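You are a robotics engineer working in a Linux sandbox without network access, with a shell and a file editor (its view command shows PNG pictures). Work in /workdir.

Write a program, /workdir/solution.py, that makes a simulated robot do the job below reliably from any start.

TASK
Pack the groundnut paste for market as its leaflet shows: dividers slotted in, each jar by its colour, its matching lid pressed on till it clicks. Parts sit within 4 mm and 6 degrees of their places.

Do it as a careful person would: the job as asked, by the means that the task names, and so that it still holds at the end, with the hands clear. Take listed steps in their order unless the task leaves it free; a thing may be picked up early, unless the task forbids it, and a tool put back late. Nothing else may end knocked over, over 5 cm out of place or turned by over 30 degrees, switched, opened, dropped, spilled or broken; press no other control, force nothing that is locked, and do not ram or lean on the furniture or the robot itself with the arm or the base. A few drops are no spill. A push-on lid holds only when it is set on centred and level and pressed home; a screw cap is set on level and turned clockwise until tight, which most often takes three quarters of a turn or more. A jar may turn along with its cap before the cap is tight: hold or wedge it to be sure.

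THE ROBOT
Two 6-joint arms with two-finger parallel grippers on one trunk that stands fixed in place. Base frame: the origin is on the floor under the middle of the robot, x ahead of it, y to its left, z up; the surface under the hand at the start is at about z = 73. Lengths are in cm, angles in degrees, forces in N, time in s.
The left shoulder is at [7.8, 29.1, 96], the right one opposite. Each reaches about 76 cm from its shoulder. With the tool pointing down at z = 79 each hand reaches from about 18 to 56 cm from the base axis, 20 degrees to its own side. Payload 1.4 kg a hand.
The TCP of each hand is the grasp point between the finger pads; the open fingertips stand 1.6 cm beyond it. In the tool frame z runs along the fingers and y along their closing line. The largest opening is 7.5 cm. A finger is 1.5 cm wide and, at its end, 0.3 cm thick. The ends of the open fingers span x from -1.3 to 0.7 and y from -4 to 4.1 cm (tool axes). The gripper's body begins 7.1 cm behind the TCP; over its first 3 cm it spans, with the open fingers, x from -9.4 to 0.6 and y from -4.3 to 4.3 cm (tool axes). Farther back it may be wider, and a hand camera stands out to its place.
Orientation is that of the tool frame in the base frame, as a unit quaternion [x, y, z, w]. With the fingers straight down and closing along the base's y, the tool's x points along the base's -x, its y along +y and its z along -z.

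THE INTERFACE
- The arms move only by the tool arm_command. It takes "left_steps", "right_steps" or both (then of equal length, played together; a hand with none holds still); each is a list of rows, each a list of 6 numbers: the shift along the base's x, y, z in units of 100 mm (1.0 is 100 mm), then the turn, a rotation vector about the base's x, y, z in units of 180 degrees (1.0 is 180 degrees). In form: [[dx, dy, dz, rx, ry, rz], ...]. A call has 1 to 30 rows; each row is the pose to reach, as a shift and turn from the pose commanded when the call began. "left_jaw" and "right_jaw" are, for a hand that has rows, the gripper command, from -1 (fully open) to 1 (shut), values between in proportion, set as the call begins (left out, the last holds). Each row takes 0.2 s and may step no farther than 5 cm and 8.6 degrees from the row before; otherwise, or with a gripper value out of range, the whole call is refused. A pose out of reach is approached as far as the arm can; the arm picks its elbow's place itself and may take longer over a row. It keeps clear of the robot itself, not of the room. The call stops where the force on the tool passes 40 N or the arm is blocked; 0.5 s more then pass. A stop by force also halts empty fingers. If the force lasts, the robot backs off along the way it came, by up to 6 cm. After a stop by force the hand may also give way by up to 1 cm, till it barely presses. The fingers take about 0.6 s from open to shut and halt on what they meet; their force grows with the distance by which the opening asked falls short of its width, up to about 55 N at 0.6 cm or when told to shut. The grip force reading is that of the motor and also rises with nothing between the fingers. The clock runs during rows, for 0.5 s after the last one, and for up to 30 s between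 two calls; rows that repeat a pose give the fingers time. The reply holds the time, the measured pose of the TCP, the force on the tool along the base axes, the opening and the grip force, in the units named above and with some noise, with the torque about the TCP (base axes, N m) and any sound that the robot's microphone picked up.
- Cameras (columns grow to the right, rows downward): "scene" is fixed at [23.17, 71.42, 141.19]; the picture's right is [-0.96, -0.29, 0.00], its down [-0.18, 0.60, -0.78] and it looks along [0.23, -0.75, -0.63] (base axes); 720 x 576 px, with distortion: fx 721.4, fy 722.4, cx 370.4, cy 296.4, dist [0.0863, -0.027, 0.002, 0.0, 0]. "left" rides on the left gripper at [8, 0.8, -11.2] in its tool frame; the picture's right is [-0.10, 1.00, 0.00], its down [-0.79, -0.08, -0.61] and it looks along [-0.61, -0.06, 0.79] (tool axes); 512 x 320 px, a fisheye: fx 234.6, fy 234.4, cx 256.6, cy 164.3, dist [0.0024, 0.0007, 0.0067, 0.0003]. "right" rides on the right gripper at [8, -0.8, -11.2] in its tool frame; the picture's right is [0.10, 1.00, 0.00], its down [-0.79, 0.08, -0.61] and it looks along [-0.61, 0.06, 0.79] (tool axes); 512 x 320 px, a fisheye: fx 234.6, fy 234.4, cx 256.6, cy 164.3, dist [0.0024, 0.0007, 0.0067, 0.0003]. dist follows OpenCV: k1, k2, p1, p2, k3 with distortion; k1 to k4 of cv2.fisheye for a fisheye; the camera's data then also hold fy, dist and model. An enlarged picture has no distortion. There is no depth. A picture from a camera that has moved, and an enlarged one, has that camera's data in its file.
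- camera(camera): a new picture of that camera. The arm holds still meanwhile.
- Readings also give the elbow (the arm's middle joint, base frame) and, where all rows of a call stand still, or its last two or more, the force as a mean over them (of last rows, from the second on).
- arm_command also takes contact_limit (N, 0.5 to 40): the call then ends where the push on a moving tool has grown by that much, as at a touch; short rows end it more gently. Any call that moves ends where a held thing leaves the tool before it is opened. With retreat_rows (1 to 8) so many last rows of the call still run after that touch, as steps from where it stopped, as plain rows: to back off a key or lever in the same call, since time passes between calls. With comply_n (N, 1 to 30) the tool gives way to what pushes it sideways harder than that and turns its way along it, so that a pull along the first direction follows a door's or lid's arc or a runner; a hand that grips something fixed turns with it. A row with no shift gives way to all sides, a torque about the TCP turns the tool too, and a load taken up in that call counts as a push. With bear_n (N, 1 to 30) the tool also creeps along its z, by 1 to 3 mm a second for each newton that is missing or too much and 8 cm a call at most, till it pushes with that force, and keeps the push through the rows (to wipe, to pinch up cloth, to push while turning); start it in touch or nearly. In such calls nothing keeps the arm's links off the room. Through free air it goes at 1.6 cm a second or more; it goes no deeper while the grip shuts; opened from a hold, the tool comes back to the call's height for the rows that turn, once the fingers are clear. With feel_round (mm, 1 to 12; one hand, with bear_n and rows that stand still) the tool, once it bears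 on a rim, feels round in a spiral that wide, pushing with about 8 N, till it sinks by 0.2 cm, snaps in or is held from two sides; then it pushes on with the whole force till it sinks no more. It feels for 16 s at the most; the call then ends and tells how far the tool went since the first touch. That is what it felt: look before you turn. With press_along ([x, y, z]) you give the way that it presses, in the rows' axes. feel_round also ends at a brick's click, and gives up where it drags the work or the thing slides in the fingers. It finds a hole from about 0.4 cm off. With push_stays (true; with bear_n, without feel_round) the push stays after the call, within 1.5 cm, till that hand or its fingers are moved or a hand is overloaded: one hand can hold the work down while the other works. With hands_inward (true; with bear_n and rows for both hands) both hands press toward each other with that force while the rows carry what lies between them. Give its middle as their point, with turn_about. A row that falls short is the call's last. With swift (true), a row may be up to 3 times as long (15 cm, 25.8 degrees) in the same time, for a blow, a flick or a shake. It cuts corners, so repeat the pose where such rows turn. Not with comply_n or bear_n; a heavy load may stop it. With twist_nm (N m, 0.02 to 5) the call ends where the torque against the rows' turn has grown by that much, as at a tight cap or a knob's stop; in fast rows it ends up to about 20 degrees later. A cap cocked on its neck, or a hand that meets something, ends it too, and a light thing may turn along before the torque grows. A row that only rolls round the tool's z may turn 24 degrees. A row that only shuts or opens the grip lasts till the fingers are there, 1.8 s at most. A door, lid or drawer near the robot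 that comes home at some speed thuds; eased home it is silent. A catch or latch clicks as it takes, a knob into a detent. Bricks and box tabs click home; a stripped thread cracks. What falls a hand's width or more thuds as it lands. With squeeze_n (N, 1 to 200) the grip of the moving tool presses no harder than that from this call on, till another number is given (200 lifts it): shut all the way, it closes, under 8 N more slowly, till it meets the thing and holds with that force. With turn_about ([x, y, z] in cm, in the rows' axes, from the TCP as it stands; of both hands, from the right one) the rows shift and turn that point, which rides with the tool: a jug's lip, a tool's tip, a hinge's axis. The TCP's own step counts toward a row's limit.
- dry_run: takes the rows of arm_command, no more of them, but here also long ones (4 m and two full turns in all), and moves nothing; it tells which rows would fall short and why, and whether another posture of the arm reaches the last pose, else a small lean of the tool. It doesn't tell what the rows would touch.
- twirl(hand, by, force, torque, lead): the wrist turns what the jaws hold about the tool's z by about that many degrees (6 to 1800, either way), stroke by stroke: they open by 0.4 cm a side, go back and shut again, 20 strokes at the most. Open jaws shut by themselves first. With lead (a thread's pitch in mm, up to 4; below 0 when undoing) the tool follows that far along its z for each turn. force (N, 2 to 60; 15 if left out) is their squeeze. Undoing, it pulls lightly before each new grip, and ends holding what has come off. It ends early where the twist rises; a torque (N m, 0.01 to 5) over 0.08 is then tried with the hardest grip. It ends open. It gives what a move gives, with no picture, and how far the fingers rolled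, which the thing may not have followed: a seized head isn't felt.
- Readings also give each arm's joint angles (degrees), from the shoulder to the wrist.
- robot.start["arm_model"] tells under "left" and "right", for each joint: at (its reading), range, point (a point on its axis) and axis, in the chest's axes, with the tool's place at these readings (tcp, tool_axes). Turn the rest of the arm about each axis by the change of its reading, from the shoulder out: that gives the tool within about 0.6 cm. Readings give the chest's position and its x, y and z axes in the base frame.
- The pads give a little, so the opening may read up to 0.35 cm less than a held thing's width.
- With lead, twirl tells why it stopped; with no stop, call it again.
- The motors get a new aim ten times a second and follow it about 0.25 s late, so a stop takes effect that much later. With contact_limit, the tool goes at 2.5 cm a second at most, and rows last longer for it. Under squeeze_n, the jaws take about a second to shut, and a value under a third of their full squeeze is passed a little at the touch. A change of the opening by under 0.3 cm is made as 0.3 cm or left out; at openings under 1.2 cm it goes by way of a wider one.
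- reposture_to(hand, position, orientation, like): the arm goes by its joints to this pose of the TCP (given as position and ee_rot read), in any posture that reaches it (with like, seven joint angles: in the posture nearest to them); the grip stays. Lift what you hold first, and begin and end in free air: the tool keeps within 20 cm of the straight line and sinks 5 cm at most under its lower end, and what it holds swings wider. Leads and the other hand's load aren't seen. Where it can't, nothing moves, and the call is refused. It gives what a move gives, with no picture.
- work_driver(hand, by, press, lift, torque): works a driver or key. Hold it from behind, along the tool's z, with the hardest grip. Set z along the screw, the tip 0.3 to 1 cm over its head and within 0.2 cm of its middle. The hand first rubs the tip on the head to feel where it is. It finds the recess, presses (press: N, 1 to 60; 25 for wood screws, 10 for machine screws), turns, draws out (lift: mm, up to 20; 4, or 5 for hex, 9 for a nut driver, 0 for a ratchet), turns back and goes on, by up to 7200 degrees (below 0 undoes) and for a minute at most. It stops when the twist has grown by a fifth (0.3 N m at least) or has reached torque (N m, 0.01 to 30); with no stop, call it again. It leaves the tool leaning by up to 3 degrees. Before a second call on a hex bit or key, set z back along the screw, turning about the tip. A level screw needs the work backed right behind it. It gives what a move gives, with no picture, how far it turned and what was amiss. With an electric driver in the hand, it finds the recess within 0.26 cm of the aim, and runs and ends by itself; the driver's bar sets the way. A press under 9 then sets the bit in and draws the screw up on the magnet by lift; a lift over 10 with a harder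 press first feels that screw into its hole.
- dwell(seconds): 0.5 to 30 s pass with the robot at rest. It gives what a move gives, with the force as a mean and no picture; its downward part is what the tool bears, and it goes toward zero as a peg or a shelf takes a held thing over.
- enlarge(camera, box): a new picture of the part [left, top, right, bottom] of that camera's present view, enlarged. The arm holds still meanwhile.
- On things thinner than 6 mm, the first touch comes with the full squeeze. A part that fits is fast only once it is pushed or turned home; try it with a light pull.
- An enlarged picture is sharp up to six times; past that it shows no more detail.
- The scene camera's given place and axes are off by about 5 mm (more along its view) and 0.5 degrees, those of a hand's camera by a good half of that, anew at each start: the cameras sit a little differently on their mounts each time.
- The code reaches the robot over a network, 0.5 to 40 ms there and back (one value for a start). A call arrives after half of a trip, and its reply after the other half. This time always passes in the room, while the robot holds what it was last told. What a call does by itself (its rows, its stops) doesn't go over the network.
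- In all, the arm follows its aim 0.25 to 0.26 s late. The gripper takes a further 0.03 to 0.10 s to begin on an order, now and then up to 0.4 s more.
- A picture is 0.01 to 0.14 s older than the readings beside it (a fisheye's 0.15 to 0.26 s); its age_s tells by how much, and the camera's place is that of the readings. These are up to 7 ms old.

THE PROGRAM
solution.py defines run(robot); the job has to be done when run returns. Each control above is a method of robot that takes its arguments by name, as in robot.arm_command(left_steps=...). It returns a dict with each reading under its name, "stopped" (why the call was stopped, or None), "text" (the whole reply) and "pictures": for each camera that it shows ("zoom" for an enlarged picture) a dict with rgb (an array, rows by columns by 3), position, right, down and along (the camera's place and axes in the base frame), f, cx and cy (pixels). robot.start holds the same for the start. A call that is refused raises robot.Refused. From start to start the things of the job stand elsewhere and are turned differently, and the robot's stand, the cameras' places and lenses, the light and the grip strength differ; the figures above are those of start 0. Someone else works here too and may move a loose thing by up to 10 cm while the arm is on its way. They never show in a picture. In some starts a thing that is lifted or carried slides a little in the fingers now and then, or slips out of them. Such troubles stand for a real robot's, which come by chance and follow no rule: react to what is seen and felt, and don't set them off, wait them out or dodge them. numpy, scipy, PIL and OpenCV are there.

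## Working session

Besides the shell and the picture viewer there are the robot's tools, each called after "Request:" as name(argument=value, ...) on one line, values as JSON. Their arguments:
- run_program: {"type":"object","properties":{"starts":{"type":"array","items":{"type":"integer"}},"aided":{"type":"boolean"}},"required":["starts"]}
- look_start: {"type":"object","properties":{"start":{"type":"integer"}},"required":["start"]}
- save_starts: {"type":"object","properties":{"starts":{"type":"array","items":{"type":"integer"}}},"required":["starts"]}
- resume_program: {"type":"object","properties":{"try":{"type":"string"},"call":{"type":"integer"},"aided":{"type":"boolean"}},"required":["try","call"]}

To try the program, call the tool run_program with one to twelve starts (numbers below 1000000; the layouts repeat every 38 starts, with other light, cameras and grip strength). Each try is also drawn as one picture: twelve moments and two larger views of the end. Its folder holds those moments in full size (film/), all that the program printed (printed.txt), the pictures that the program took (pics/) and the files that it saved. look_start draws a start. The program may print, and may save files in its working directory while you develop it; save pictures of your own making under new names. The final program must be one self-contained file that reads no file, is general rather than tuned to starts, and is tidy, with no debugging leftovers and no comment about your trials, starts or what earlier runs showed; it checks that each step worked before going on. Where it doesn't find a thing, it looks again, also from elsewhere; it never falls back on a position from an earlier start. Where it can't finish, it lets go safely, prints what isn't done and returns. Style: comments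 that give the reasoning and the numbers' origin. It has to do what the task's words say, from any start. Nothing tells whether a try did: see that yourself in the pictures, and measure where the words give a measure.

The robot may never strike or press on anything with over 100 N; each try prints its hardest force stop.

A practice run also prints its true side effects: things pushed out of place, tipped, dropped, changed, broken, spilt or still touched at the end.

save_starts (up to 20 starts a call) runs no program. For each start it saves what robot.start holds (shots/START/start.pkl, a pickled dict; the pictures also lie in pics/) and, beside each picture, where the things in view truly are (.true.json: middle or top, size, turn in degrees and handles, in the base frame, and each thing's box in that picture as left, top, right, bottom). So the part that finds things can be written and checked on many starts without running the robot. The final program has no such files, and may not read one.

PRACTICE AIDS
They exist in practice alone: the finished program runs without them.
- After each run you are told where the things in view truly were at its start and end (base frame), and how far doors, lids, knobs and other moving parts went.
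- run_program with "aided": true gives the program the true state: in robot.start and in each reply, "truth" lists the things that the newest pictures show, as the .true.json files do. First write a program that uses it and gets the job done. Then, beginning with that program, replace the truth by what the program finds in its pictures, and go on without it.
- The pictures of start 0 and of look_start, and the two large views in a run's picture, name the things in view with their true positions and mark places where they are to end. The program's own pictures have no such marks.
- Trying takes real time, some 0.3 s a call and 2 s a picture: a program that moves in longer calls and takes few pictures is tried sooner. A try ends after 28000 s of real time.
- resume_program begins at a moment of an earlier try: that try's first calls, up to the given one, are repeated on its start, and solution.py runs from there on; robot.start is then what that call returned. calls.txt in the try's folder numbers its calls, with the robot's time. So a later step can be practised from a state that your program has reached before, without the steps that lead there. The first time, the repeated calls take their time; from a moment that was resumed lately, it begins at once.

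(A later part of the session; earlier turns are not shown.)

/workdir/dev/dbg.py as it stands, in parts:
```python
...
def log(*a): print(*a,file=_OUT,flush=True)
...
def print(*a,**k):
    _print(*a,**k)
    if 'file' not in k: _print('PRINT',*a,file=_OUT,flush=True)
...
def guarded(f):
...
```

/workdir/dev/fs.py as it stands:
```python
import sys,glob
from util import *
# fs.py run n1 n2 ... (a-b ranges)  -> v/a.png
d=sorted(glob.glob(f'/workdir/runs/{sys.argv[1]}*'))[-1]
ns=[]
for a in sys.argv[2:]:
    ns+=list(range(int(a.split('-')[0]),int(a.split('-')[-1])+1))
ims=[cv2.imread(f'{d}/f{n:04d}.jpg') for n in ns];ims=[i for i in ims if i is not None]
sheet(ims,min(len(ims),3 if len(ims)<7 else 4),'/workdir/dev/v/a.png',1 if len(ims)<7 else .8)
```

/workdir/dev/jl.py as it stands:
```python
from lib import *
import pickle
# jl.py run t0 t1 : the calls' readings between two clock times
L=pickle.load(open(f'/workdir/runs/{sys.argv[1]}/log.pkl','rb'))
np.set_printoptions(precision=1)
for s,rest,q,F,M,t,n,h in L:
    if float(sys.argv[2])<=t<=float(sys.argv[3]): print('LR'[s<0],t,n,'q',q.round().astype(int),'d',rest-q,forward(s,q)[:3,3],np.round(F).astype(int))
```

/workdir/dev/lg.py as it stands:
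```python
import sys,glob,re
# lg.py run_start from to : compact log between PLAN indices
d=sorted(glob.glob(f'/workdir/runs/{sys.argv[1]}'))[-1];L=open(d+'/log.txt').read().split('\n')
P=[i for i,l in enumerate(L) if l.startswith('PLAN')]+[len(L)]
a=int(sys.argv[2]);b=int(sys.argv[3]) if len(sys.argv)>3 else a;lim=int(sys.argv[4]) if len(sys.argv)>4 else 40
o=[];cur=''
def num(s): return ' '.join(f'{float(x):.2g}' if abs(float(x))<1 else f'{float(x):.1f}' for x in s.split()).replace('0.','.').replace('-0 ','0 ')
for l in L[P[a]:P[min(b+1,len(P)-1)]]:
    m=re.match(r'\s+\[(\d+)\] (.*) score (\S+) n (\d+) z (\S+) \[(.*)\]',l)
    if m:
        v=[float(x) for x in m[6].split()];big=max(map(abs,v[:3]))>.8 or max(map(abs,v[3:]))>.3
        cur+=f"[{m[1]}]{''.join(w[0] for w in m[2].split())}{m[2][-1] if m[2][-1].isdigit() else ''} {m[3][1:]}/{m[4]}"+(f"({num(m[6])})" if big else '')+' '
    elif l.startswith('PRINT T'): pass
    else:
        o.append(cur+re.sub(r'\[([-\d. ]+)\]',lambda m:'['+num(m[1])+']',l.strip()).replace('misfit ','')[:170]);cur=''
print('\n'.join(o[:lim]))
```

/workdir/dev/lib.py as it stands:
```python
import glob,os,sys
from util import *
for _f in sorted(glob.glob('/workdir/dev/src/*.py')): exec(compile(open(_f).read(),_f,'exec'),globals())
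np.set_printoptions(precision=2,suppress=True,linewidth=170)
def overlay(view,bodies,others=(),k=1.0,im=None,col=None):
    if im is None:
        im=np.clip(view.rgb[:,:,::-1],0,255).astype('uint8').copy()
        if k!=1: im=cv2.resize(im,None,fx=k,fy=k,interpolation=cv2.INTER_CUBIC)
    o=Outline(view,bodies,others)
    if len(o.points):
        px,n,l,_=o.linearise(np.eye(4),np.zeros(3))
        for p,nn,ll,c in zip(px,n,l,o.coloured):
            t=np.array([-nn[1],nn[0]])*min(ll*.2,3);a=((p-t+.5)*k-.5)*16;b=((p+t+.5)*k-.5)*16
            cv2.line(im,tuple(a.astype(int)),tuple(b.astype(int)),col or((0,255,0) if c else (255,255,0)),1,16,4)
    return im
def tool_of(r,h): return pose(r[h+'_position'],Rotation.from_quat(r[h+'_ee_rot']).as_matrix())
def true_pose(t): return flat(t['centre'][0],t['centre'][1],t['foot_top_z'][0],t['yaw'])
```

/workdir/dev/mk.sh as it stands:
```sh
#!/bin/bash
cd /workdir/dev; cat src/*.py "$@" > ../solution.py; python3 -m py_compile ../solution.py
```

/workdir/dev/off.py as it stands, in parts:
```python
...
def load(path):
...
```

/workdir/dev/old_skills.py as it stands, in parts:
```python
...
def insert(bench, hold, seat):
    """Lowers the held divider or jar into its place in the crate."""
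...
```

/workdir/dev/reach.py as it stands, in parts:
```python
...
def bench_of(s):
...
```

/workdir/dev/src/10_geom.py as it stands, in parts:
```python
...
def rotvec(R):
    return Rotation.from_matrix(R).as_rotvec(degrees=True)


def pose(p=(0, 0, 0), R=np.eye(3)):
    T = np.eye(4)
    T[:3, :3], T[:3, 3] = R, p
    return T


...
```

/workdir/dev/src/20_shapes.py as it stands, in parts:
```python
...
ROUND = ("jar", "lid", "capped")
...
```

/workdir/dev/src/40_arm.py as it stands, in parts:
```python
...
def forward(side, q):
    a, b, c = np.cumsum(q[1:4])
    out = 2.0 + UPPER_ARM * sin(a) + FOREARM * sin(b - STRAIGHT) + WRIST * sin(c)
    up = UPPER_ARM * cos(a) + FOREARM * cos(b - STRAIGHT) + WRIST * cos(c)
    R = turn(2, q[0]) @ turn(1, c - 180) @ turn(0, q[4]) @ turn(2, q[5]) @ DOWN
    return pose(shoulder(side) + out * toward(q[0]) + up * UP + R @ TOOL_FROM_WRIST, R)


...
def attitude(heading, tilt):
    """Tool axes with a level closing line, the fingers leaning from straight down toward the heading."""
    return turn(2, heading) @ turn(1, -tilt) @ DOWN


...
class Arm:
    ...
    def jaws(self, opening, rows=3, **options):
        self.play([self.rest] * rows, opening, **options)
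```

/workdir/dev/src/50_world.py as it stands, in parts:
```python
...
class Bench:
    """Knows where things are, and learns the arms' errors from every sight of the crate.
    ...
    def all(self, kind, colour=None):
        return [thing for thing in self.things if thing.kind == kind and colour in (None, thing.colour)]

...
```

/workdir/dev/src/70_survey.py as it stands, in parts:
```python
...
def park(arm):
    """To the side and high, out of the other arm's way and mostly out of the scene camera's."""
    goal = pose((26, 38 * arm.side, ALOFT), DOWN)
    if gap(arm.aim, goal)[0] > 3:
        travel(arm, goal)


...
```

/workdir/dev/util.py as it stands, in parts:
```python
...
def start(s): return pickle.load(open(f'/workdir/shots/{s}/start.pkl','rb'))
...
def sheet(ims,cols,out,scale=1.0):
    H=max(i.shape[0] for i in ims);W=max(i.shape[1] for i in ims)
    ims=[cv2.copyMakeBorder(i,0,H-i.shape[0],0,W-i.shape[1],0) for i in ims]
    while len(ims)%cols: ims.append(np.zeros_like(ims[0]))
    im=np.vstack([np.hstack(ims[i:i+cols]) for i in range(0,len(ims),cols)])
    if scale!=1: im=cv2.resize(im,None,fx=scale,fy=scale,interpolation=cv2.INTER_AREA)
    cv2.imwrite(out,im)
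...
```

```bash
cd /workdir/dev; python3 jl.py 033_start25 1438 1475; echo; python3 jl.py 033_start13 1175 1215; python3 lg.py 033_start13 17 17 40 | cut -c1-200; python3 fs.py 033_start25 303 305 307 313 315 320
```

```text
L 1441.8 25 q [-27  56  62  33  -2  -3] d [ 0.   0.3 -0.  -0.1  0.1  0.1] [56.2  4.1 82. ] [-9  5 -1]
L 1442.5 1 q [-27  56  62  33  -2  -3] d [-0.   0.3 -0.  -0.1  0.1  0.1] [56.2  4.1 82.1] [-9  4 -1]
L 1449.4 29 q [-27  57  57  35  -2  -2] d [-0.1  1.1 -0.7  2.   0.6 -0.5] [57.1  3.7 82.5] [-2  2 -1]
L 1455.7 29 q [-27  59  58  35  -3  -2] d [ 0.2 -0.3 -1.   1.7  0.6 -0.8] [56.4  3.7 81. ] [-2  1 -2]
L 1459.2 29 q [-27  59  58  35  -3  -2] d [0. 0. 0. 0. 0. 0.] [56.   3.7 80.2] [-7  3  1]
L 1462.6 14 q [-27  59  53  43  -3  -2] d [ 0.1 -2.  -0.2  0.4 -0.1  0.1] [55.7  3.9 83. ] [ 0  1 -1]
L 1464.3 4 q [-33  50  66  40   4   5] d [-0.8 -3.6 -0.3 -0.3 -1.5  1.9] [50.5  2.1 83.7] [11 -5 -2]
L 1465.0 1 q [-33  50  66  40   4   6] d [-0.8 -3.6 -0.2 -0.4 -1.6  1.7] [50.5  2.1 83.7] [13 -4 -2]
L 1470.8 20 q [-32  38  90  21   3   5] d [ 0.  -1.6 -0.8 -0.3  0.4  0.1] [48.7  3.8 84. ] [ 1  0 -1]
L 1471.5 1 q [-32  38  90  21   3   5] d [ 0.  -0.1 -0.  -0.   0.  -0. ] [48.7  3.8 84. ] [ 0  0 -1]

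R 1175.0 25 q [31 57 59 39  2 -1] d [-0.   0.4 -0.8 -0.3 -0.2  0.2] [53.  -1.  81.6] [-6 -3 -1]
R 1175.8 1 q [31 57 59 39  2 -1] d [-0.1  0.4 -0.7 -0.3 -0.1  0.1] [53.  -1.  81.6] [-8 -4 -1]
R 1176.5 1 q [31 57 59 39  2 -1] d [-0.1  0.4 -0.7 -0.3 -0.1  0.1] [53.  -1.  81.7] [-7 -4 -2]
R 1183.9 29 q [31 59 55 40  1 -1] d [ 0.   0.  -0.1  1.5  0.3 -0. ] [53.9 -0.6 81.8] [-7 -5 -2]
R 1190.2 29 q [31 59 55 39  1 -1] d [ 0.1  0.  -0.4  1.9  0.3 -0.1] [53.9 -0.7 81.6] [ 1  0 -2]
R 1193.7 29 q [31 59 56 39  1 -1] d [0. 0. 0. 0. 0. 0.] [53.8 -0.7 81.3] [-4 -2  3]
R 1196.5 11 q [31 59 51 45  1 -1] d [-0.2 -1.1 -0.8  0.5  0.  -0.2] [53.4 -0.8 83.4] [-7 -4 -1]
R 1197.9 3 q [31 58 47 52  1 -1] d [-0.1 -1.  -2.2  0.9  0.2 -0.3] [52.7 -1.2 85.2] [-6 -3 -2]
R 1198.6 1 q [31 58 47 52  1 -1] d [-0.2 -1.  -2.   0.4  0.3 -0.3] [52.6 -1.2 85.2] [-6 -4 -2]
R 1199.4 1 q [31 58 47 52  1 -1] d [-0.2 -1.  -2.   0.4  0.3 -0.3] [52.6 -1.2 85.2] [-6 -3 -2]
R 1204.9 20 q [31 46 75 27  2 -1] d [-0.2 -1.4 -0.8 -0.5 -0.  -0.2] [52.  -1.6 84.2] [ 0  0 -1]
R 1205.6 1 q [31 46 75 27  2 -1] d [-0.  -0.1 -0.  -0.  -0.  -0. ] [52.  -1.6 84.2] [ 1  1 -1]
R 1211.3 23 q [31 43 83 14  2 -1] d [-0.   0.2 -0.3  0.1 -0.  -0. ] [53.  -1.4 84. ] [-1 -1 -1]
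R 1212.0 1 q [31 43 83 14  2 -1] d [-0.   0.1 -0.2  0.  -0.  -0. ] [53.  -1.4 84. ] [-1  0 -1]
PLAN red lid [45.1 -12.3] [0 3.3] left 26 0.0 -47 1.0 call 624
[248]rl .91/60(-.07 -.02 0 -.16 -.65 .18) [249]yl .79/57 [250]yl .88/60(-.05 -.04 0 -.47 -.76 .21) [251]rl .81/51 [252]rl .80/48 take miss [.11 .06 .29]
grip 5.34
[253]hrl .89/46(0 -1.4 0 .03 -.01 .09) [254]c0 .74/289 [255]hrl .74/40 [256]rj .43/83 [-.1 -.18 4.4 -.1 -.18 4.4] 1.7 TRUE [-.09 -.2 4.5] tilt 3 dz 0.4 EST [-.09 -.16 4.4] 642
[257]c0 .76/255 [258]hrl .80/45 [259]rj .43/78 [.02 .11 4.5 .02 .11 4.5] 0.2 TRUE [-.01 .1 4.5] tilt 1 dz 0.2 EST [.02 .11 4.5] 645
[260]c0 .69/217 [261]hrl .64/41 [-.03 -.01 2.0 -.03 -.01 2.0] 0.4 TRUE [-.1 -.01 2.1] tilt 1 dz 0.2 EST [-.04 -.02 2.0] 648
[262]c0 .69/196 [263]hrl .73/43 [-.08 -.13 .24 -.08 -.13 .24] 0.3 TRUE [-.01 .1 .3] tilt 2 dz 0.2 EST [-.08 -.13 .24] 651
SOUND/STOP ['heard: snap'] None 1314.8 call 652
press 20 [-0.7, -0.5, -0.5]
[264]c0 .62/183 [0 0 -.02 0 0 -.02] 0.6 TRUE [-.07 -.1 0] tilt 0 dz 0.0 EST [.02 .03 -.03] 654
[265]c0 .70/225 [266]rjwil .60/87 DONE red jar with its lid [-.05 -.08 .06 -.05 -.08 .06] 1320.7
[267]c0 .78/523 [268]c0 .85/530 [269]c0 .83/477 [270]yj .56/329 [271]yj .52/280 [272]yj .54/294 [273]lorjwil .80/127 [274]lorjwil .82/122 [275]lorjwil .79/151 INSPECT  j[-1.0 1.0 1.0][-1.0 1.0] j[0 0 
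```

View /workdir/dev/v/a.png

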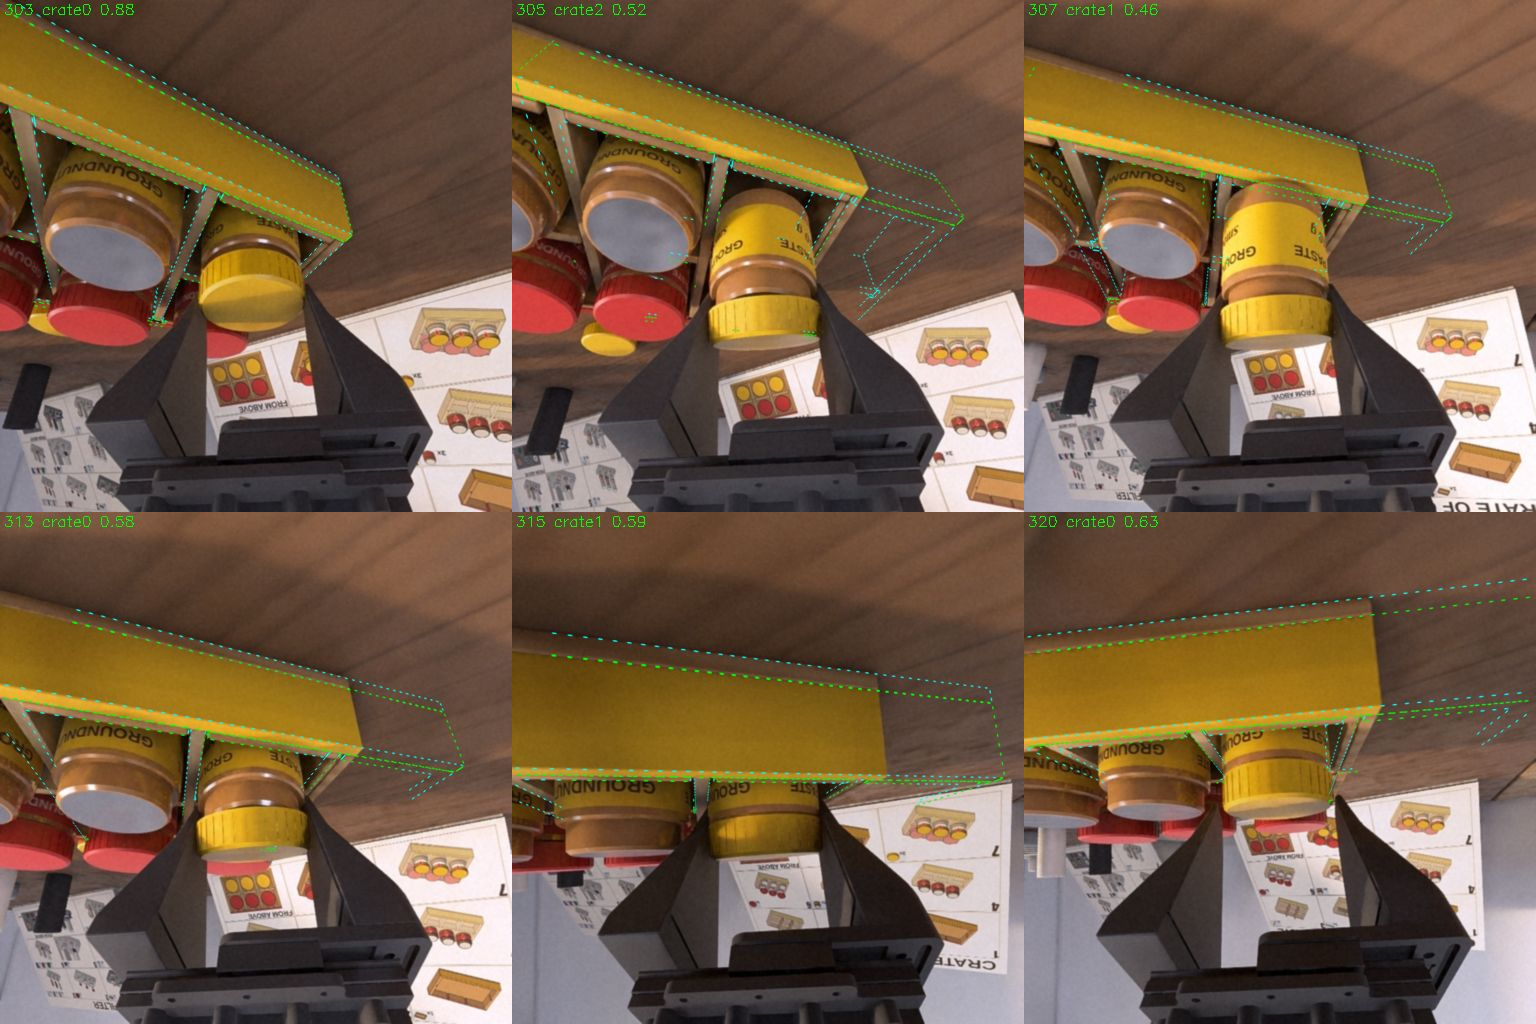

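```bash
cd /workdir/dev; python3 lg.py 033_start6 0 0 | cut -c1-200; python3 lg.py 033_start6 3 5 | cut -c1-250;  python3 jl.py 033_start6 405 440; python3 fs.py 033_start6 11-16
```

```text
PLAN long divider [24.5 1.2] [0 0] right 19 0.0 100 1.0 call 67
[11]r .49/241(-.04 -.23 .06 -3.6 -.32 .05) [12]ld .64/76 [13]ld .56/71 take miss [-.12 -.61 -3.0]
[14]ld .57/70 take miss [-.11 -.7 -3.1]
[15]ld .57/70 take miss [-.11 -.8 -3.2]
grip 0.0
TROUBLE the fingers closed to 0.0 cm on the long divider [('<genexpr>', 2158), ('advance', 2125), ('take', 1576), ('grip', 1564)] call 89
places rack 0.0x1(26,8) 0.0x1(48,39)
PLAN short divider [17.1 8.4] [-3.3 0] left 12 -2.6 -80 0.9 call 208
SOUND/STOP [] stopped in row 15 (left hand): the arm was blocked (arm near the robot's body); the commanded pose is now the measured one 414.0 call 209
TROUBLE the left arm was stopped: stopped in row 15 (left hand): the arm was blocked (arm near the robot's body); the commanded pose is now the measured one [('travel', 1
PLAN short divider [17.1 8.4] [-3.3 0] left 12 -2.6 -80 0.9 call 209
[45]r .82/335(.01 .37 -.79 .36 .01 -.08) [46]sd .90/60 [47]sd .75/56 take miss [-2.2 1.8 -5.6]
[48]sd .80/65 take miss [-2.0 1.2 -6.0]
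[49]sd .80/66 take miss [-1.9 1.3 -6.2]
grip 0.0
TROUBLE the fingers closed to 0.0 cm on the short divider [('<genexpr>', 2158), ('advance', 2125), ('take', 1576), ('grip', 1564)] call 234
places rack 1.9x4(39,5)
PLAN short divider [39.0 9.3] [-3.3 0] left 12 -2.6 2 1.1 call 245
[50]r .26/41(-.14 .07 .92 -.27 -.41 .21) TROUBLE the rack is not where it was [('take', 1576), ('grip', 1535), ('look', 1530), ('sight', 1062)] call 249
[51]c0 .76/558 [52]c0 .80/750 [53]c0 .79/725 [54]r .44/222(-3.8 .64 .45 -.83 -.69 .18) places rack 0.6x5(38,13)
L 405.1 5 q [-35  34 110  25   9  36] d [-0.   0.7 -0.5 -0.1 -0.1  0.2] [36.9  8.5 77.4] [-2  1  1]
L 406.4 3 q [-35  34 109  25   9  36] d [ 0.1  0.7 -0.1 -0.2 -0.1  0.1] [37.1  8.3 77.5] [-3  2  0]
L 409.2 11 q [-35  30 107  31   9  36] d [ 0.1  0.1  0.4 -0.2 -0.1 -0. ] [37.2  8.2 80.9] [0 0 0]
L 409.9 1 q [-35  30 107  31   9  36] d [ 0.1  0.1  0.4 -0.2 -0.1 -0. ] [37.2  8.2 80.9] [-1  0  0]
L 414.0 16 q [-54   2 136  30  -1  -9] d [0. 0. 0. 0. 0. 0.] [20.9 10.3 84. ] [-4  3  0]
L 415.0 4 q [-57   0 137  30  -1 -12] d [-4.9 -3.3  5.5 -3.1 -1.7 -6.5] [19.7 10.3 84. ] [ 4 -5  0]
L 415.7 1 q [-57   0 137  30  -1 -12] d [-4.8 -3.4  5.5 -3.2 -1.8 -6.4] [19.7 10.3 84. ] [ 3 -3 -1]
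L 416.8 17 q [-57   0 137  30  -1 -12] d [ -3.7   2.6   8.8 -11.8  -2.1  -8.1] [19.8 10.1 84. ] [1 1 2]
L 417.5 1 q [-57   0 137  30  -1 -12] d [-0.1  0.1  0.4 -0.4 -0.1 -0.4] [19.8 10.  84. ] [1 1 2]
L 418.3 1 q [-57   0 137  30  -1 -12] d [-0.1  0.1  0.4 -0.4 -0.2 -0.4] [19.8 10.  84. ] [1 1 1]
L 419.5 19 q [-57   2 137  27  -2 -12] d [ -3.7   6.8  11.2 -17.4  -1.2  -8.3] [20.   9.2 83.2] [-2  2  2]
L 421.4 19 q [-57   4 137  26  -3 -12] d [ -3.7   5.7  11.7 -16.8  -0.2  -7.6] [20.1  8.8 83. ] [ 4 -4 -2]
L 422.2 1 q [-57   3 137  26  -3 -12] d [ -3.7   5.8  11.6 -16.8  -0.2  -7.6] [20.1  8.8 83. ] [ 4 -5 -2]
L 426.2 17 q [-56   0 136  30  -3 -13] d [ -3.9   5.7  11.4 -16.9  -0.5  -7.2] [20.   9.4 84.4] [-1  0 -1]
L 427.4 14 q [-56   1 138  28  -3 -13] d [ -3.7   7.6  10.9 -18.9  -0.4  -6.8] [19.6  9.8 83.5] [ 3 -4 -1]
L 428.5 19 q [-56   2 137  28  -3 -13] d [ -3.7   7.2  11.1 -18.2  -0.2  -6.5] [19.8  9.5 83.4] [ 3 -3 -2]
L 429.2 1 q [-56   2 137  28  -3 -13] d [ -3.7   7.2  11.1 -18.3  -0.2  -6.5] [19.8  9.5 83.4] [ 2 -4 -2]
L 433.3 17 q [-57  -1 136  31  -2 -14] d [ -3.6   6.7  11.2 -17.8  -0.7  -6.3] [19.7  9.8 84.7] [1 0 0]
L 434.4 13 q [-57   1 137  29  -3 -14] d [ -3.5   7.7  11.1 -19.   -0.4  -6.2] [19.7  9.6 83.7] [ 2 -4 -1]
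L 436.4 19 q [-57   1 138  28  -3 -14] d [ -3.4   7.8  10.8 -18.5  -0.2  -5.8] [19.6  9.6 83.6] [ 2 -4 -2]
L 437.1 1 q [-57   1 138  28  -3 -14] d [ -3.5   7.9  10.8 -18.4  -0.1  -5.9] [19.6  9.6 83.7] [ 2 -3 -3]
```

View /workdir/dev/v/a.png

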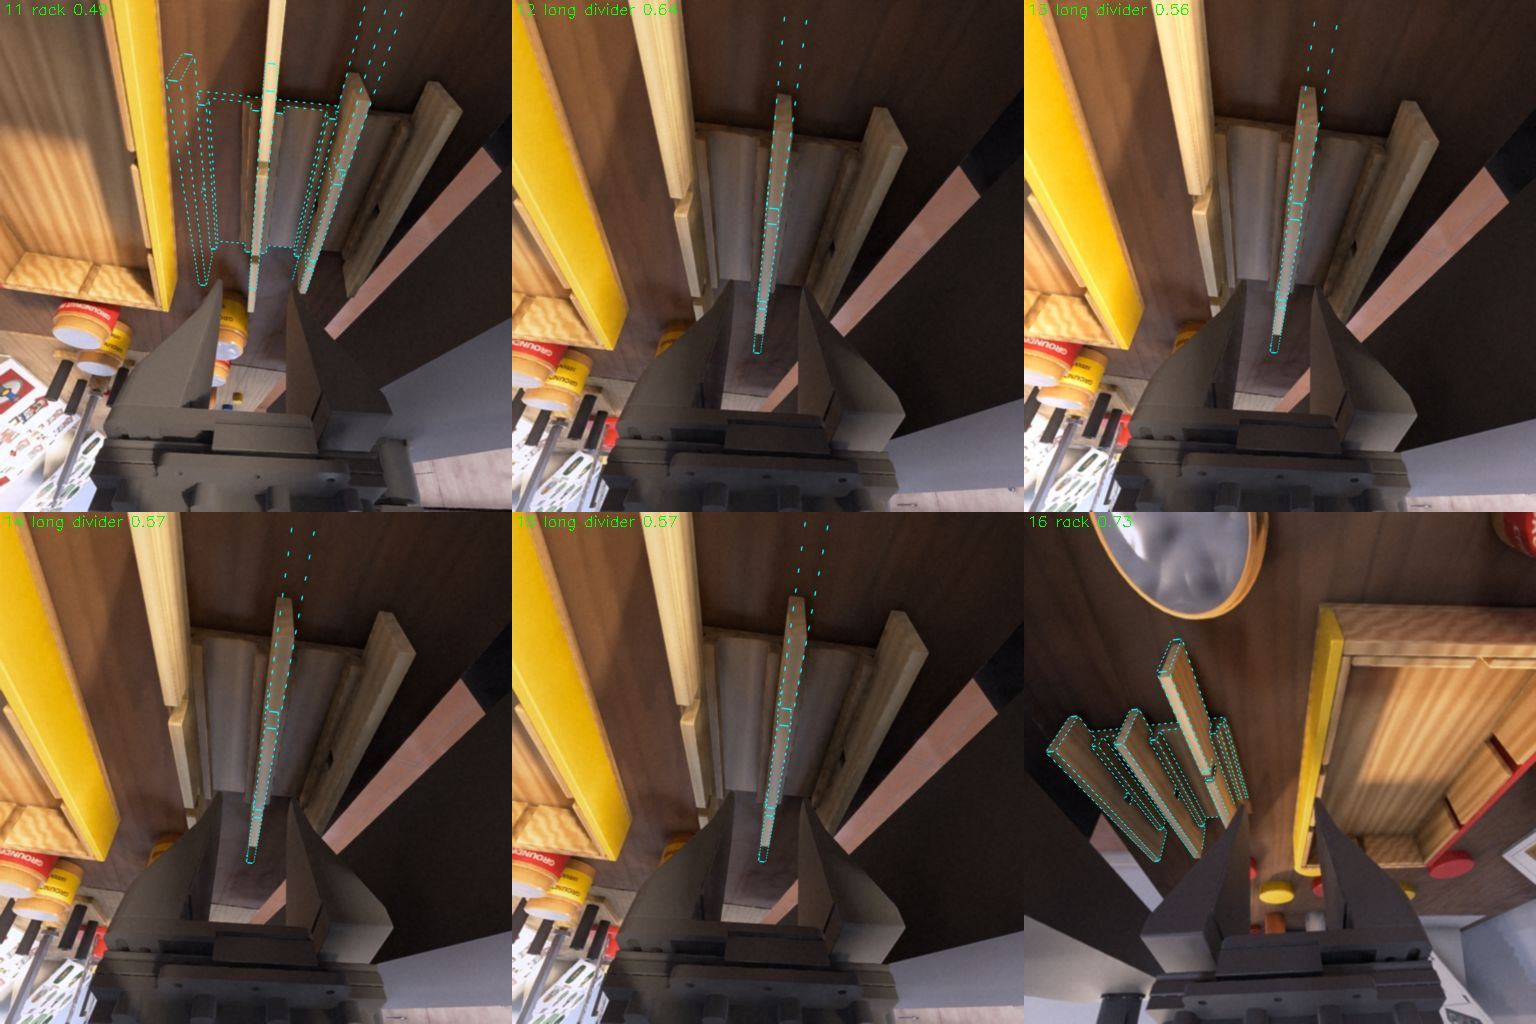

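```bash
cd /workdir/dev; grep places ../runs/033_start6/log.txt | head -3; cat > x_e.py <<'E'
def _r(robot):
    b=Bench(robot);arm=b.arms[0]
    log({k:v for k,v in robot.start.items() if k not in('pictures','truth','text','arm_model')})
    def dry(Ts):
        base=forward(1,arm.rest)
        return robot.dry_run(left_steps=[[*((T[:3,3]-base[:3,3])/10).tolist(),*(rotvec(T[:3,:3]@base[:3,:3].T)/180).tolist()] for T in Ts])
    for tilt in (12,32):
        r=dry([pose((x,10,77),attitude(-85,tilt)) for x in range(30,14,-2)])
        log(r.keys(),r['text'])
run=guarded(_r)
E
./mk.sh dbg.py x_e.py
```

```text
  places leaflet 1.1x3(61,18) 0.7x3(61,5)
  places rack 0.2x6(29,11)
  places red jar 9.0x11(39,27) 7.2x10(25,34) 2.5x8(54,24)
```

Request:
run_program(starts=[6], aided=true)

```text
start 6: the program ran to its end; ended at 8 s after 7 calls; force stops 0; side effects: none; picture: runs/034_start6/film.png
truly, at the start (base frame, cm): market crate middle [39.7, 12.0, 75.3], turned -87.0 degrees; long divider middle [26.0, 10.4, 75.6], turned -80.0 degrees; short divider middle [17.7, 9.0, 75.6], turned -80.0 degrees; short divider middle [21.8, 9.7, 75.6], turned -80.0 degrees; smooth paste jar middle [55.0, 14.1, 76.1], turned 172.0 degrees; smooth paste jar middle [40.6, 35.7, 76.1], turned -85.0 degrees; smooth paste jar middle [26.2, 25.5, 76.1], turned -31.0 degrees; crunchy paste jar middle [54.4, 24.5, 76.1], turned 58.0 degrees; crunchy paste jar middle [40.6, 27.8, 76.1], turned -83.0 degrees; crunchy paste jar middle [26.7, 34.5, 76.1], turned -77.0 degrees; jar lid middle [52.2, -14.8, 73.8], turned -61.0 degrees; jar lid middle [36.3, -3.9, 73.8], turned -91.0 degrees; jar lid middle [32.0, -14.1, 73.8], turned 92.0 degrees; jar lid middle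 [55.5, -4.7, 73.8], turned -154.0 degrees; jar lid middle [40.1, -11.4, 73.8], turned -6.0 degrees; jar lid middle [26.1, -5.9, 73.8], turned -85.0 degrees
truly, at the end (base frame, cm): market crate middle [39.7, 12.0, 75.3], turned -87.0 degrees; long divider middle [26.0, 10.4, 75.6], turned -80.0 degrees; short divider middle [17.7, 9.0, 75.6], turned -80.0 degrees; short divider middle [21.8, 9.7, 75.6], turned -80.0 degrees; smooth paste jar middle [55.0, 14.1, 76.1], turned 172.0 degrees; smooth paste jar middle [40.6, 35.7, 76.1], turned -85.0 degrees; smooth paste jar middle [26.2, 25.5, 76.1], turned -31.0 degrees; crunchy paste jar middle [54.4, 24.5, 76.1], turned 58.0 degrees; crunchy paste jar middle [40.6, 27.8, 76.1], turned -83.0 degrees; crunchy paste jar middle [26.7, 34.5, 76.1], turned -77.0 degrees; jar lid middle [52.2, -14.8, 73.8], turned -61.0 degrees; jar lid middle [36.3, -3.9, 73.8], turned -91.0 degrees; jar lid middle [32.0, -14.1, 73.8], turned 92.0 degrees; jar lid middle [55.5, -4.7, 73.8], turned -154.0 degrees; jar lid middle [40.1, -11.4, 73.8], turned -6.0 degrees; jar lid middle [26.1, -5.9, 73.8], turned -85.0 degrees
```

```bash
cd /workdir/dev; cat ../runs/034_start6/log.txt
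```

```text
{'stopped': None, 'clock': 0.0, 'left_position': [33.84, 27.15, 95.41], 'left_ee_rot': [0.003, 1.0, 0.005, 0.003], 'left_wrist_force': [-0.4, 0.7, -0.3], 'left_ft_torque': [0.03, -0.03, 0.01], 'left_opening': 7.49, 'left_gripper_force': 0.1, 'left_joint angles': [5.4, 11.3, 0.0, 98.0, 70.5, 90.6, 5.0], 'left_elbow': [13.11, 29.3, 121.9], 'right_position': [26.97, 0.1, 95.56], 'right_ee_rot': [-0.008, 1.0, 0.003, -0.003], 'right_wrist_force': [-0.3, 0.4, -0.2], 'right_ft_torque': [-0.02, 0.02, -0.04], 'right_opening': 7.49, 'right_gripper_force': 0.1, 'right_joint angles': [49.7, 27.4, 0.0, 76.1, 76.4, 89.5, 48.8], 'right_elbow': [15.09, -19.19, 119.39], 'chest position': [-0.01, -0.02, 96.0], 'chest axes': [[1.0, 0.0, 0.0], [0.0, 1.0, 0.0], [0.0, 0.0, 1.0]]}
dict_keys(['stopped', 'text', 'left hand would fall short', 'truth', 'pictures']) left hand would fall short: row 1, 2, 3, 4, 5, 6, 7, 8 (row 1: the arm would meet the other arm; short by 6.1 cm and 21.0 degrees; no clear posture reaches the last pose from here)
dict_keys(['stopped', 'text', 'left hand would fall short', 'truth', 'pictures']) left hand would fall short: row 5, 6, 7, 8 (row 5: the arm would meet the robot's body; short by 1.0 cm and 0.0 degrees; no clear posture reaches the last pose from here)
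JUDGE 0 
END calls 7 clock 8.0 real 4 cpu 1
```

```bash
cd /workdir/dev; cat > x_e.py <<'E'
def _r(robot):
    b=Bench(robot);D=[]
    for a in b.arms: park(a)
    for arm in b.arms:
      def dry(Ts):
        base=forward(arm.side,arm.rest)
        return robot.dry_run(**{arm.name+'_steps':[[*((T[:3,3]-base[:3,3])/10).tolist(),*(rotvec(T[:3,:3]@base[:3,:3].T)/180).tolist()] for T in Ts]})
      for op in (3.6,7.5):
        arm.jaws(op)
        for hd,tilt,y,z in itertools.product((-80,-40,0),(5,19,32,45,57),(25,17,10,3,-5,-12),(76.5,85)):
            if op>7 and (z>80 or tilt not in(5,32)): continue
            if arm.side<0 and (z>80 or op>7): continue
            xs=np.arange(34,8,-1.)
            Ts=[pose((x,y*arm.side,z),attitude(hd*arm.side,tilt)) for x in xs]
            try: r=dry(Ts);t=r['text']
            except robot.Refused as e: t='REF '+str(e)
            D.append((arm.side,op,hd,tilt,y,z,t))
    pickle.dump(D,open('D.pkl','wb'))
run=guarded(_r)
E
./mk.sh dbg.py x_e.py
```

```text
(no output)
```

Request:
run_program(starts=[6])

```text
start 6: the program ran to its end; ended at 19 s after 312 calls; force stops 0; side effects: none; picture: runs/035_start6/film.png
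truly, at the start (base frame, cm): market crate middle [39.7, 12.0, 75.3], turned -87.0 degrees; long divider middle [26.0, 10.4, 75.6], turned -80.0 degrees; short divider middle [17.7, 9.0, 75.6], turned -80.0 degrees; short divider middle [21.8, 9.7, 75.6], turned -80.0 degrees; smooth paste jar middle [55.0, 14.1, 76.1], turned 172.0 degrees; smooth paste jar middle [40.6, 35.7, 76.1], turned -85.0 degrees; smooth paste jar middle [26.2, 25.5, 76.1], turned -31.0 degrees; crunchy paste jar middle [54.4, 24.5, 76.1], turned 58.0 degrees; crunchy paste jar middle [40.6, 27.8, 76.1], turned -83.0 degrees; crunchy paste jar middle [26.7, 34.5, 76.1], turned -77.0 degrees; jar lid middle [52.2, -14.8, 73.8], turned -61.0 degrees; jar lid middle [36.3, -3.9, 73.8], turned -91.0 degrees; jar lid middle [32.0, -14.1, 73.8], turned 92.0 degrees; jar lid middle [55.5, -4.7, 73.8], turned -154.0 degrees; jar lid middle [40.1, -11.4, 73.8], turned -6.0 degrees; jar lid middle [26.1, -5.9, 73.8], turned -85.0 degrees
truly, at the end (base frame, cm): market crate middle [39.7, 12.0, 75.3], turned -87.0 degrees; long divider middle [26.0, 10.4, 75.6], turned -80.0 degrees; short divider middle [17.7, 9.0, 75.6], turned -80.0 degrees; short divider middle [21.8, 9.7, 75.6], turned -80.0 degrees; smooth paste jar middle [55.0, 14.1, 76.1], turned 172.0 degrees; smooth paste jar middle [40.6, 35.7, 76.1], turned -85.0 degrees; smooth paste jar middle [26.2, 25.5, 76.1], turned -31.0 degrees; crunchy paste jar middle [54.4, 24.5, 76.1], turned 58.0 degrees; crunchy paste jar middle [40.6, 27.8, 76.1], turned -83.0 degrees; crunchy paste jar middle [26.7, 34.5, 76.1], turned -77.0 degrees; jar lid middle [52.2, -14.8, 73.8], turned -61.0 degrees; jar lid middle [36.3, -3.9, 73.8],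 turned -91.0 degrees; jar lid middle [32.0, -14.1, 73.8], turned 92.0 degrees; jar lid middle [55.5, -4.7, 73.8], turned -154.0 degrees; jar lid middle [40.1, -11.4, 73.8], turned -6.0 degrees; jar lid middle [26.1, -5.9, 73.8], turned -85.0 degrees
```

```bash
cd /workdir/dev; cat > t7.py <<'E'
import pickle,re,collections
D=pickle.load(open('/workdir/runs/035_start6/D.pkl','rb'))
T=collections.defaultdict(str)
for s,op,hd,tilt,y,z,t in D:
    m=re.search(r'\(row (\d+): (.*?); short by ([\d.]+)',t)
    v='--' if not m else f"{35-int(m[1])+float(m[3]):.1f}{'' if 'body' in m[2] else '?'}"
    T[s,op,z,hd,tilt]+=f'{v:>7}'
for k,v in T.items():
    if k[2]<80 and (k[0]>0 or k[3]==-80) or k[3]==-80: print(k,v)
print(collections.Counter(re.sub(r'.*row \d+: (.*?);.*',r'\1',d[-1])[:80] for d in D))
E
python3 t7.py
```

```text
(1, 3.6, 76.5, -80, 5)    21.0   21.0   21.0   21.0   20.9   21.1
(1, 3.6, 85, -80, 5)    19.1   19.1   19.1   19.1   19.1  34.9?
(1, 3.6, 76.5, -80, 19)    21.3   21.3   21.3   21.3   21.1   21.2
(1, 3.6, 85, -80, 19)    19.1   19.1   19.1   19.1   19.1   19.1
(1, 3.6, 76.5, -80, 32)    21.3   21.3   21.3   21.3   21.4   21.3
(1, 3.6, 85, -80, 32)    19.2   19.2   19.2   19.2   19.2   19.2
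(1, 3.6, 76.5, -80, 45)    21.6   21.6   21.6   21.6   21.6   21.6
(1, 3.6, 85, -80, 45)    19.4   19.4   19.4   19.4   19.4   19.4
(1, 3.6, 76.5, -80, 57)    21.7   21.7   21.7   21.7   21.7   21.7
(1, 3.6, 85, -80, 57)   20.7?   19.7   19.7   19.7   19.7   19.7
(1, 3.6, 76.5, -40, 5)    20.2   20.2   20.0   20.1   20.2   20.1
(1, 3.6, 76.5, -40, 19)    26.8   26.8   26.8   26.7   26.9   26.8
(1, 3.6, 76.5, -40, 32)    28.1   28.0   28.0   27.9   28.0   28.1
(1, 3.6, 76.5, -40, 45)    28.6   28.6   28.6   28.5   28.5   28.7
(1, 3.6, 76.5, -40, 57)   30.1?  29.9?   26.4   26.4   26.4   26.4
(1, 3.6, 76.5, 0, 5)    21.5   17.8   17.8   17.8   17.9   17.9
(1, 3.6, 76.5, 0, 19)    30.2   30.1   30.2   30.1   30.1   29.9
(1, 3.6, 76.5, 0, 32)    31.6   31.7   31.7   31.6   31.6   31.5
(1, 3.6, 76.5, 0, 45)    32.1   32.2   32.2   32.1   32.2   32.1
(1, 3.6, 76.5, 0, 57)    42.4   43.7   45.0   46.5   48.3   50.0
(1, 7.5, 76.5, -80, 5)    22.9   22.9   22.9   22.9   22.8   23.0
(1, 7.5, 76.5, -80, 32)    23.3   23.3   23.3   23.3   23.4   23.4
(1, 7.5, 76.5, -40, 5)    21.4   21.4   21.4   21.4   21.4   21.3
(1, 7.5, 76.5, -40, 32)    28.1   28.0   28.0   27.9   28.0   28.1
(1, 7.5, 76.5, 0, 5)    21.5   17.8   17.8   17.8   17.9   17.9
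(1, 7.5, 76.5, 0, 32)    31.6   31.7   31.7   31.6   31.6   31.5
(-1, 3.6, 76.5, -80, 5)    21.0   21.0   21.0   21.0   20.9   20.9
(-1, 3.6, 76.5, -80, 19)    21.3   21.3   21.3   21.3   21.1   21.2
(-1, 3.6, 76.5, -80, 32)    21.3   21.3   21.3   21.3   21.4   21.3
(-1, 3.6, 76.5, -80, 45)    21.6   21.6   21.6   21.6   21.6   21.6
(-1, 3.6, 76.5, -80, 57)    21.7   21.7   21.7   21.7   21.7   21.7
Counter({"the arm would meet the robot's body": 299, 'joint 4 at its end (1 is at the shoulder)': 2, 'joint 3 at its end (1 is at the shoulder)': 2, 'joint 3, 4 at its end (1 is at the shoulder)': 2, 'joint 6 at its end (1 is at the shoulder)': 1})
```

```bash
cd /workdir/dev; ls ../runs/033_start6/pics | head -24 | tr '\n' ' '; cat > t8.py <<'E'
from util import *
import glob
fs=[f for f in sorted(glob.glob('/workdir/runs/033_start6/pics/*.png')) if 'zoom' not in f][:12]
print(fs)
sheet([cv2.resize(cv2.imread(f),(512,320)) for f in fs],3,'v/a.png')
E
python3 t8.py; cat util.py; python3 - <<'E'
import sys;sys.path.insert(0,'/workdir/dev')
from reach import *
for s in range(38):
    b=bench_of(s);print(s,round(min(t.T[0,3] for t in b.all('short'))),round(min(t.T[0,3] for t in b.things if t.kind in ROUND)),end=' | ')
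E
```

```text
000_left.json 000_left.png 000_right.json 000_right.png 000_scene.json 000_scene.png 007_zoom.json 007_zoom.png 012_zoom.json 012_zoom.png 017_zoom.json 017_zoom.png 022_right.json 022_right.png 025_right.json 025_right.png 030_right.json 030_right.png 037_zoom.json 037_zoom.png 042_zoom.json 042_zoom.png 047_zoom.json 047_zoom.png ['/workdir/runs/033_start6/pics/000_left.png', '/workdir/runs/033_start6/pics/000_right.png', '/workdir/runs/033_start6/pics/000_scene.png', '/workdir/runs/033_start6/pics/022_right.png', '/workdir/runs/033_start6/pics/025_right.png', '/workdir/runs/033_start6/pics/030_right.png', '/workdir/runs/033_start6/pics/051_left.png', '/workdir/runs/033_start6/pics/054_left.png', '/workdir/runs/033_start6/pics/058_left.png', '/workdir/runs/033_start6/pics/062_left.png', '/workdir/runs/033_start6/pics/066_left.png', '/workdir/runs/033_start6/pics/070_left.png']
import json,pickle,numpy as np,cv2
def truth(s):
    T={}
    for c in ['scene','left','right']:
        for t in json.load(open(f'/workdir/shots/{s}/pics/000_{c}.true.json'))['things']:
            T[(t['name'],tuple(t['centre']))]=t
    return list(T.values())
def start(s): return pickle.load(open(f'/workdir/shots/{s}/start.pkl','rb'))
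def loadpic(f):
    d=json.load(open(f.replace('.png','.json')))
    d={k:(np.array(v) if isinstance(v,list) else v) for k,v in d.items()}
    d['rgb']=cv2.imread(f)[:,:,::-1].copy(); return d
def sheet(ims,cols,out,scale=1.0):
    H=max(i.shape[0] for i in ims);W=max(i.shape[1] for i in ims)
    ims=[cv2.copyMakeBorder(i,0,H-i.shape[0],0,W-i.shape[1],0) for i in ims]
    while len(ims)%cols: ims.append(np.zeros_like(ims[0]))
    im=np.vstack([np.hstack(ims[i:i+cols]) for i in range(0,len(ims),cols)])
    if scale!=1: im=cv2.resize(im,None,fx=scale,fy=scale,interpolation=cv2.INTER_AREA)
    cv2.imwrite(out,im)
def plot(series,size=(520,380),title='',eq=False):
    """series: list of (x,y,colour,line?)"""
    W,H=size;im=np.full((H,W,3),255,np.uint8)
    X=np.concatenate([np.asarray(s[0],float) for s in series]);Y=np.concatenate([np.asarray(s[1],float) for s in series])
    x0,x1,y0,y1=X.min(),X.max()+1e-9,Y.min(),Y.max()+1e-9
    f=lambda x,y:(int(45+(x-x0)/(x1-x0)*(W-60)),int(H-25-(y-y0)/(y1-y0)*(H-50)))
    for t in np.linspace(0,1,5):
        x=x0+t*(x1-x0);y=y0+t*(y1-y0)
        cv2.line(im,f(x,y0),f(x,y1),(225,)*3);cv2.line(im,f(x0,y),f(x1,y),(225,)*3)
        cv2.putText(im,'%.2f'%x,(f(x,y0)[0]-18,H-8),0,.4,(0,0,0));cv2.putText(im,'%.2f'%y,(0,f(x0,y)[1]),0,.4,(0,0,0))
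    for s in series:
        P=[f(a,b) for a,b in zip(s[0],s[1])]
        if len(s)<4 or s[3]: cv2.polylines(im,[np.array(P)],False,s[2],1,16)
        for p in P: cv2.circle(im,p,2,s[2],-1)
    cv2.putText(im,title,(50,15),0,.5,(0,0,0));return im
0 29 36 | 1 30 32 | 2 37 39 | 3 24 30 | 4 26 24 | 5 31 35 | 6 18 26 | 7 33 36 | 8 24 30 | 9 36 36 | 10 30 30 | 11 23 23 | 12 28 35 | 13 34 38 | 14 26 25 | 15 33 40 | 16 25 30 | 17 24 25 | 18 34 38 | 19 24 28 | 20 24 26 | 21 25 33 | 22 18 21 | 23 30 35 | 24 32 43 | 25 32 36 | 26 40 40 | 27 23 28 | 28 23 32 | 29 26 26 | 30 34 35 | 31 31 35 | 32 22 28 | 33 38 36 | 34 25 30 | 35 27 34 | 36 33 38 | 37 27 24 | 
```

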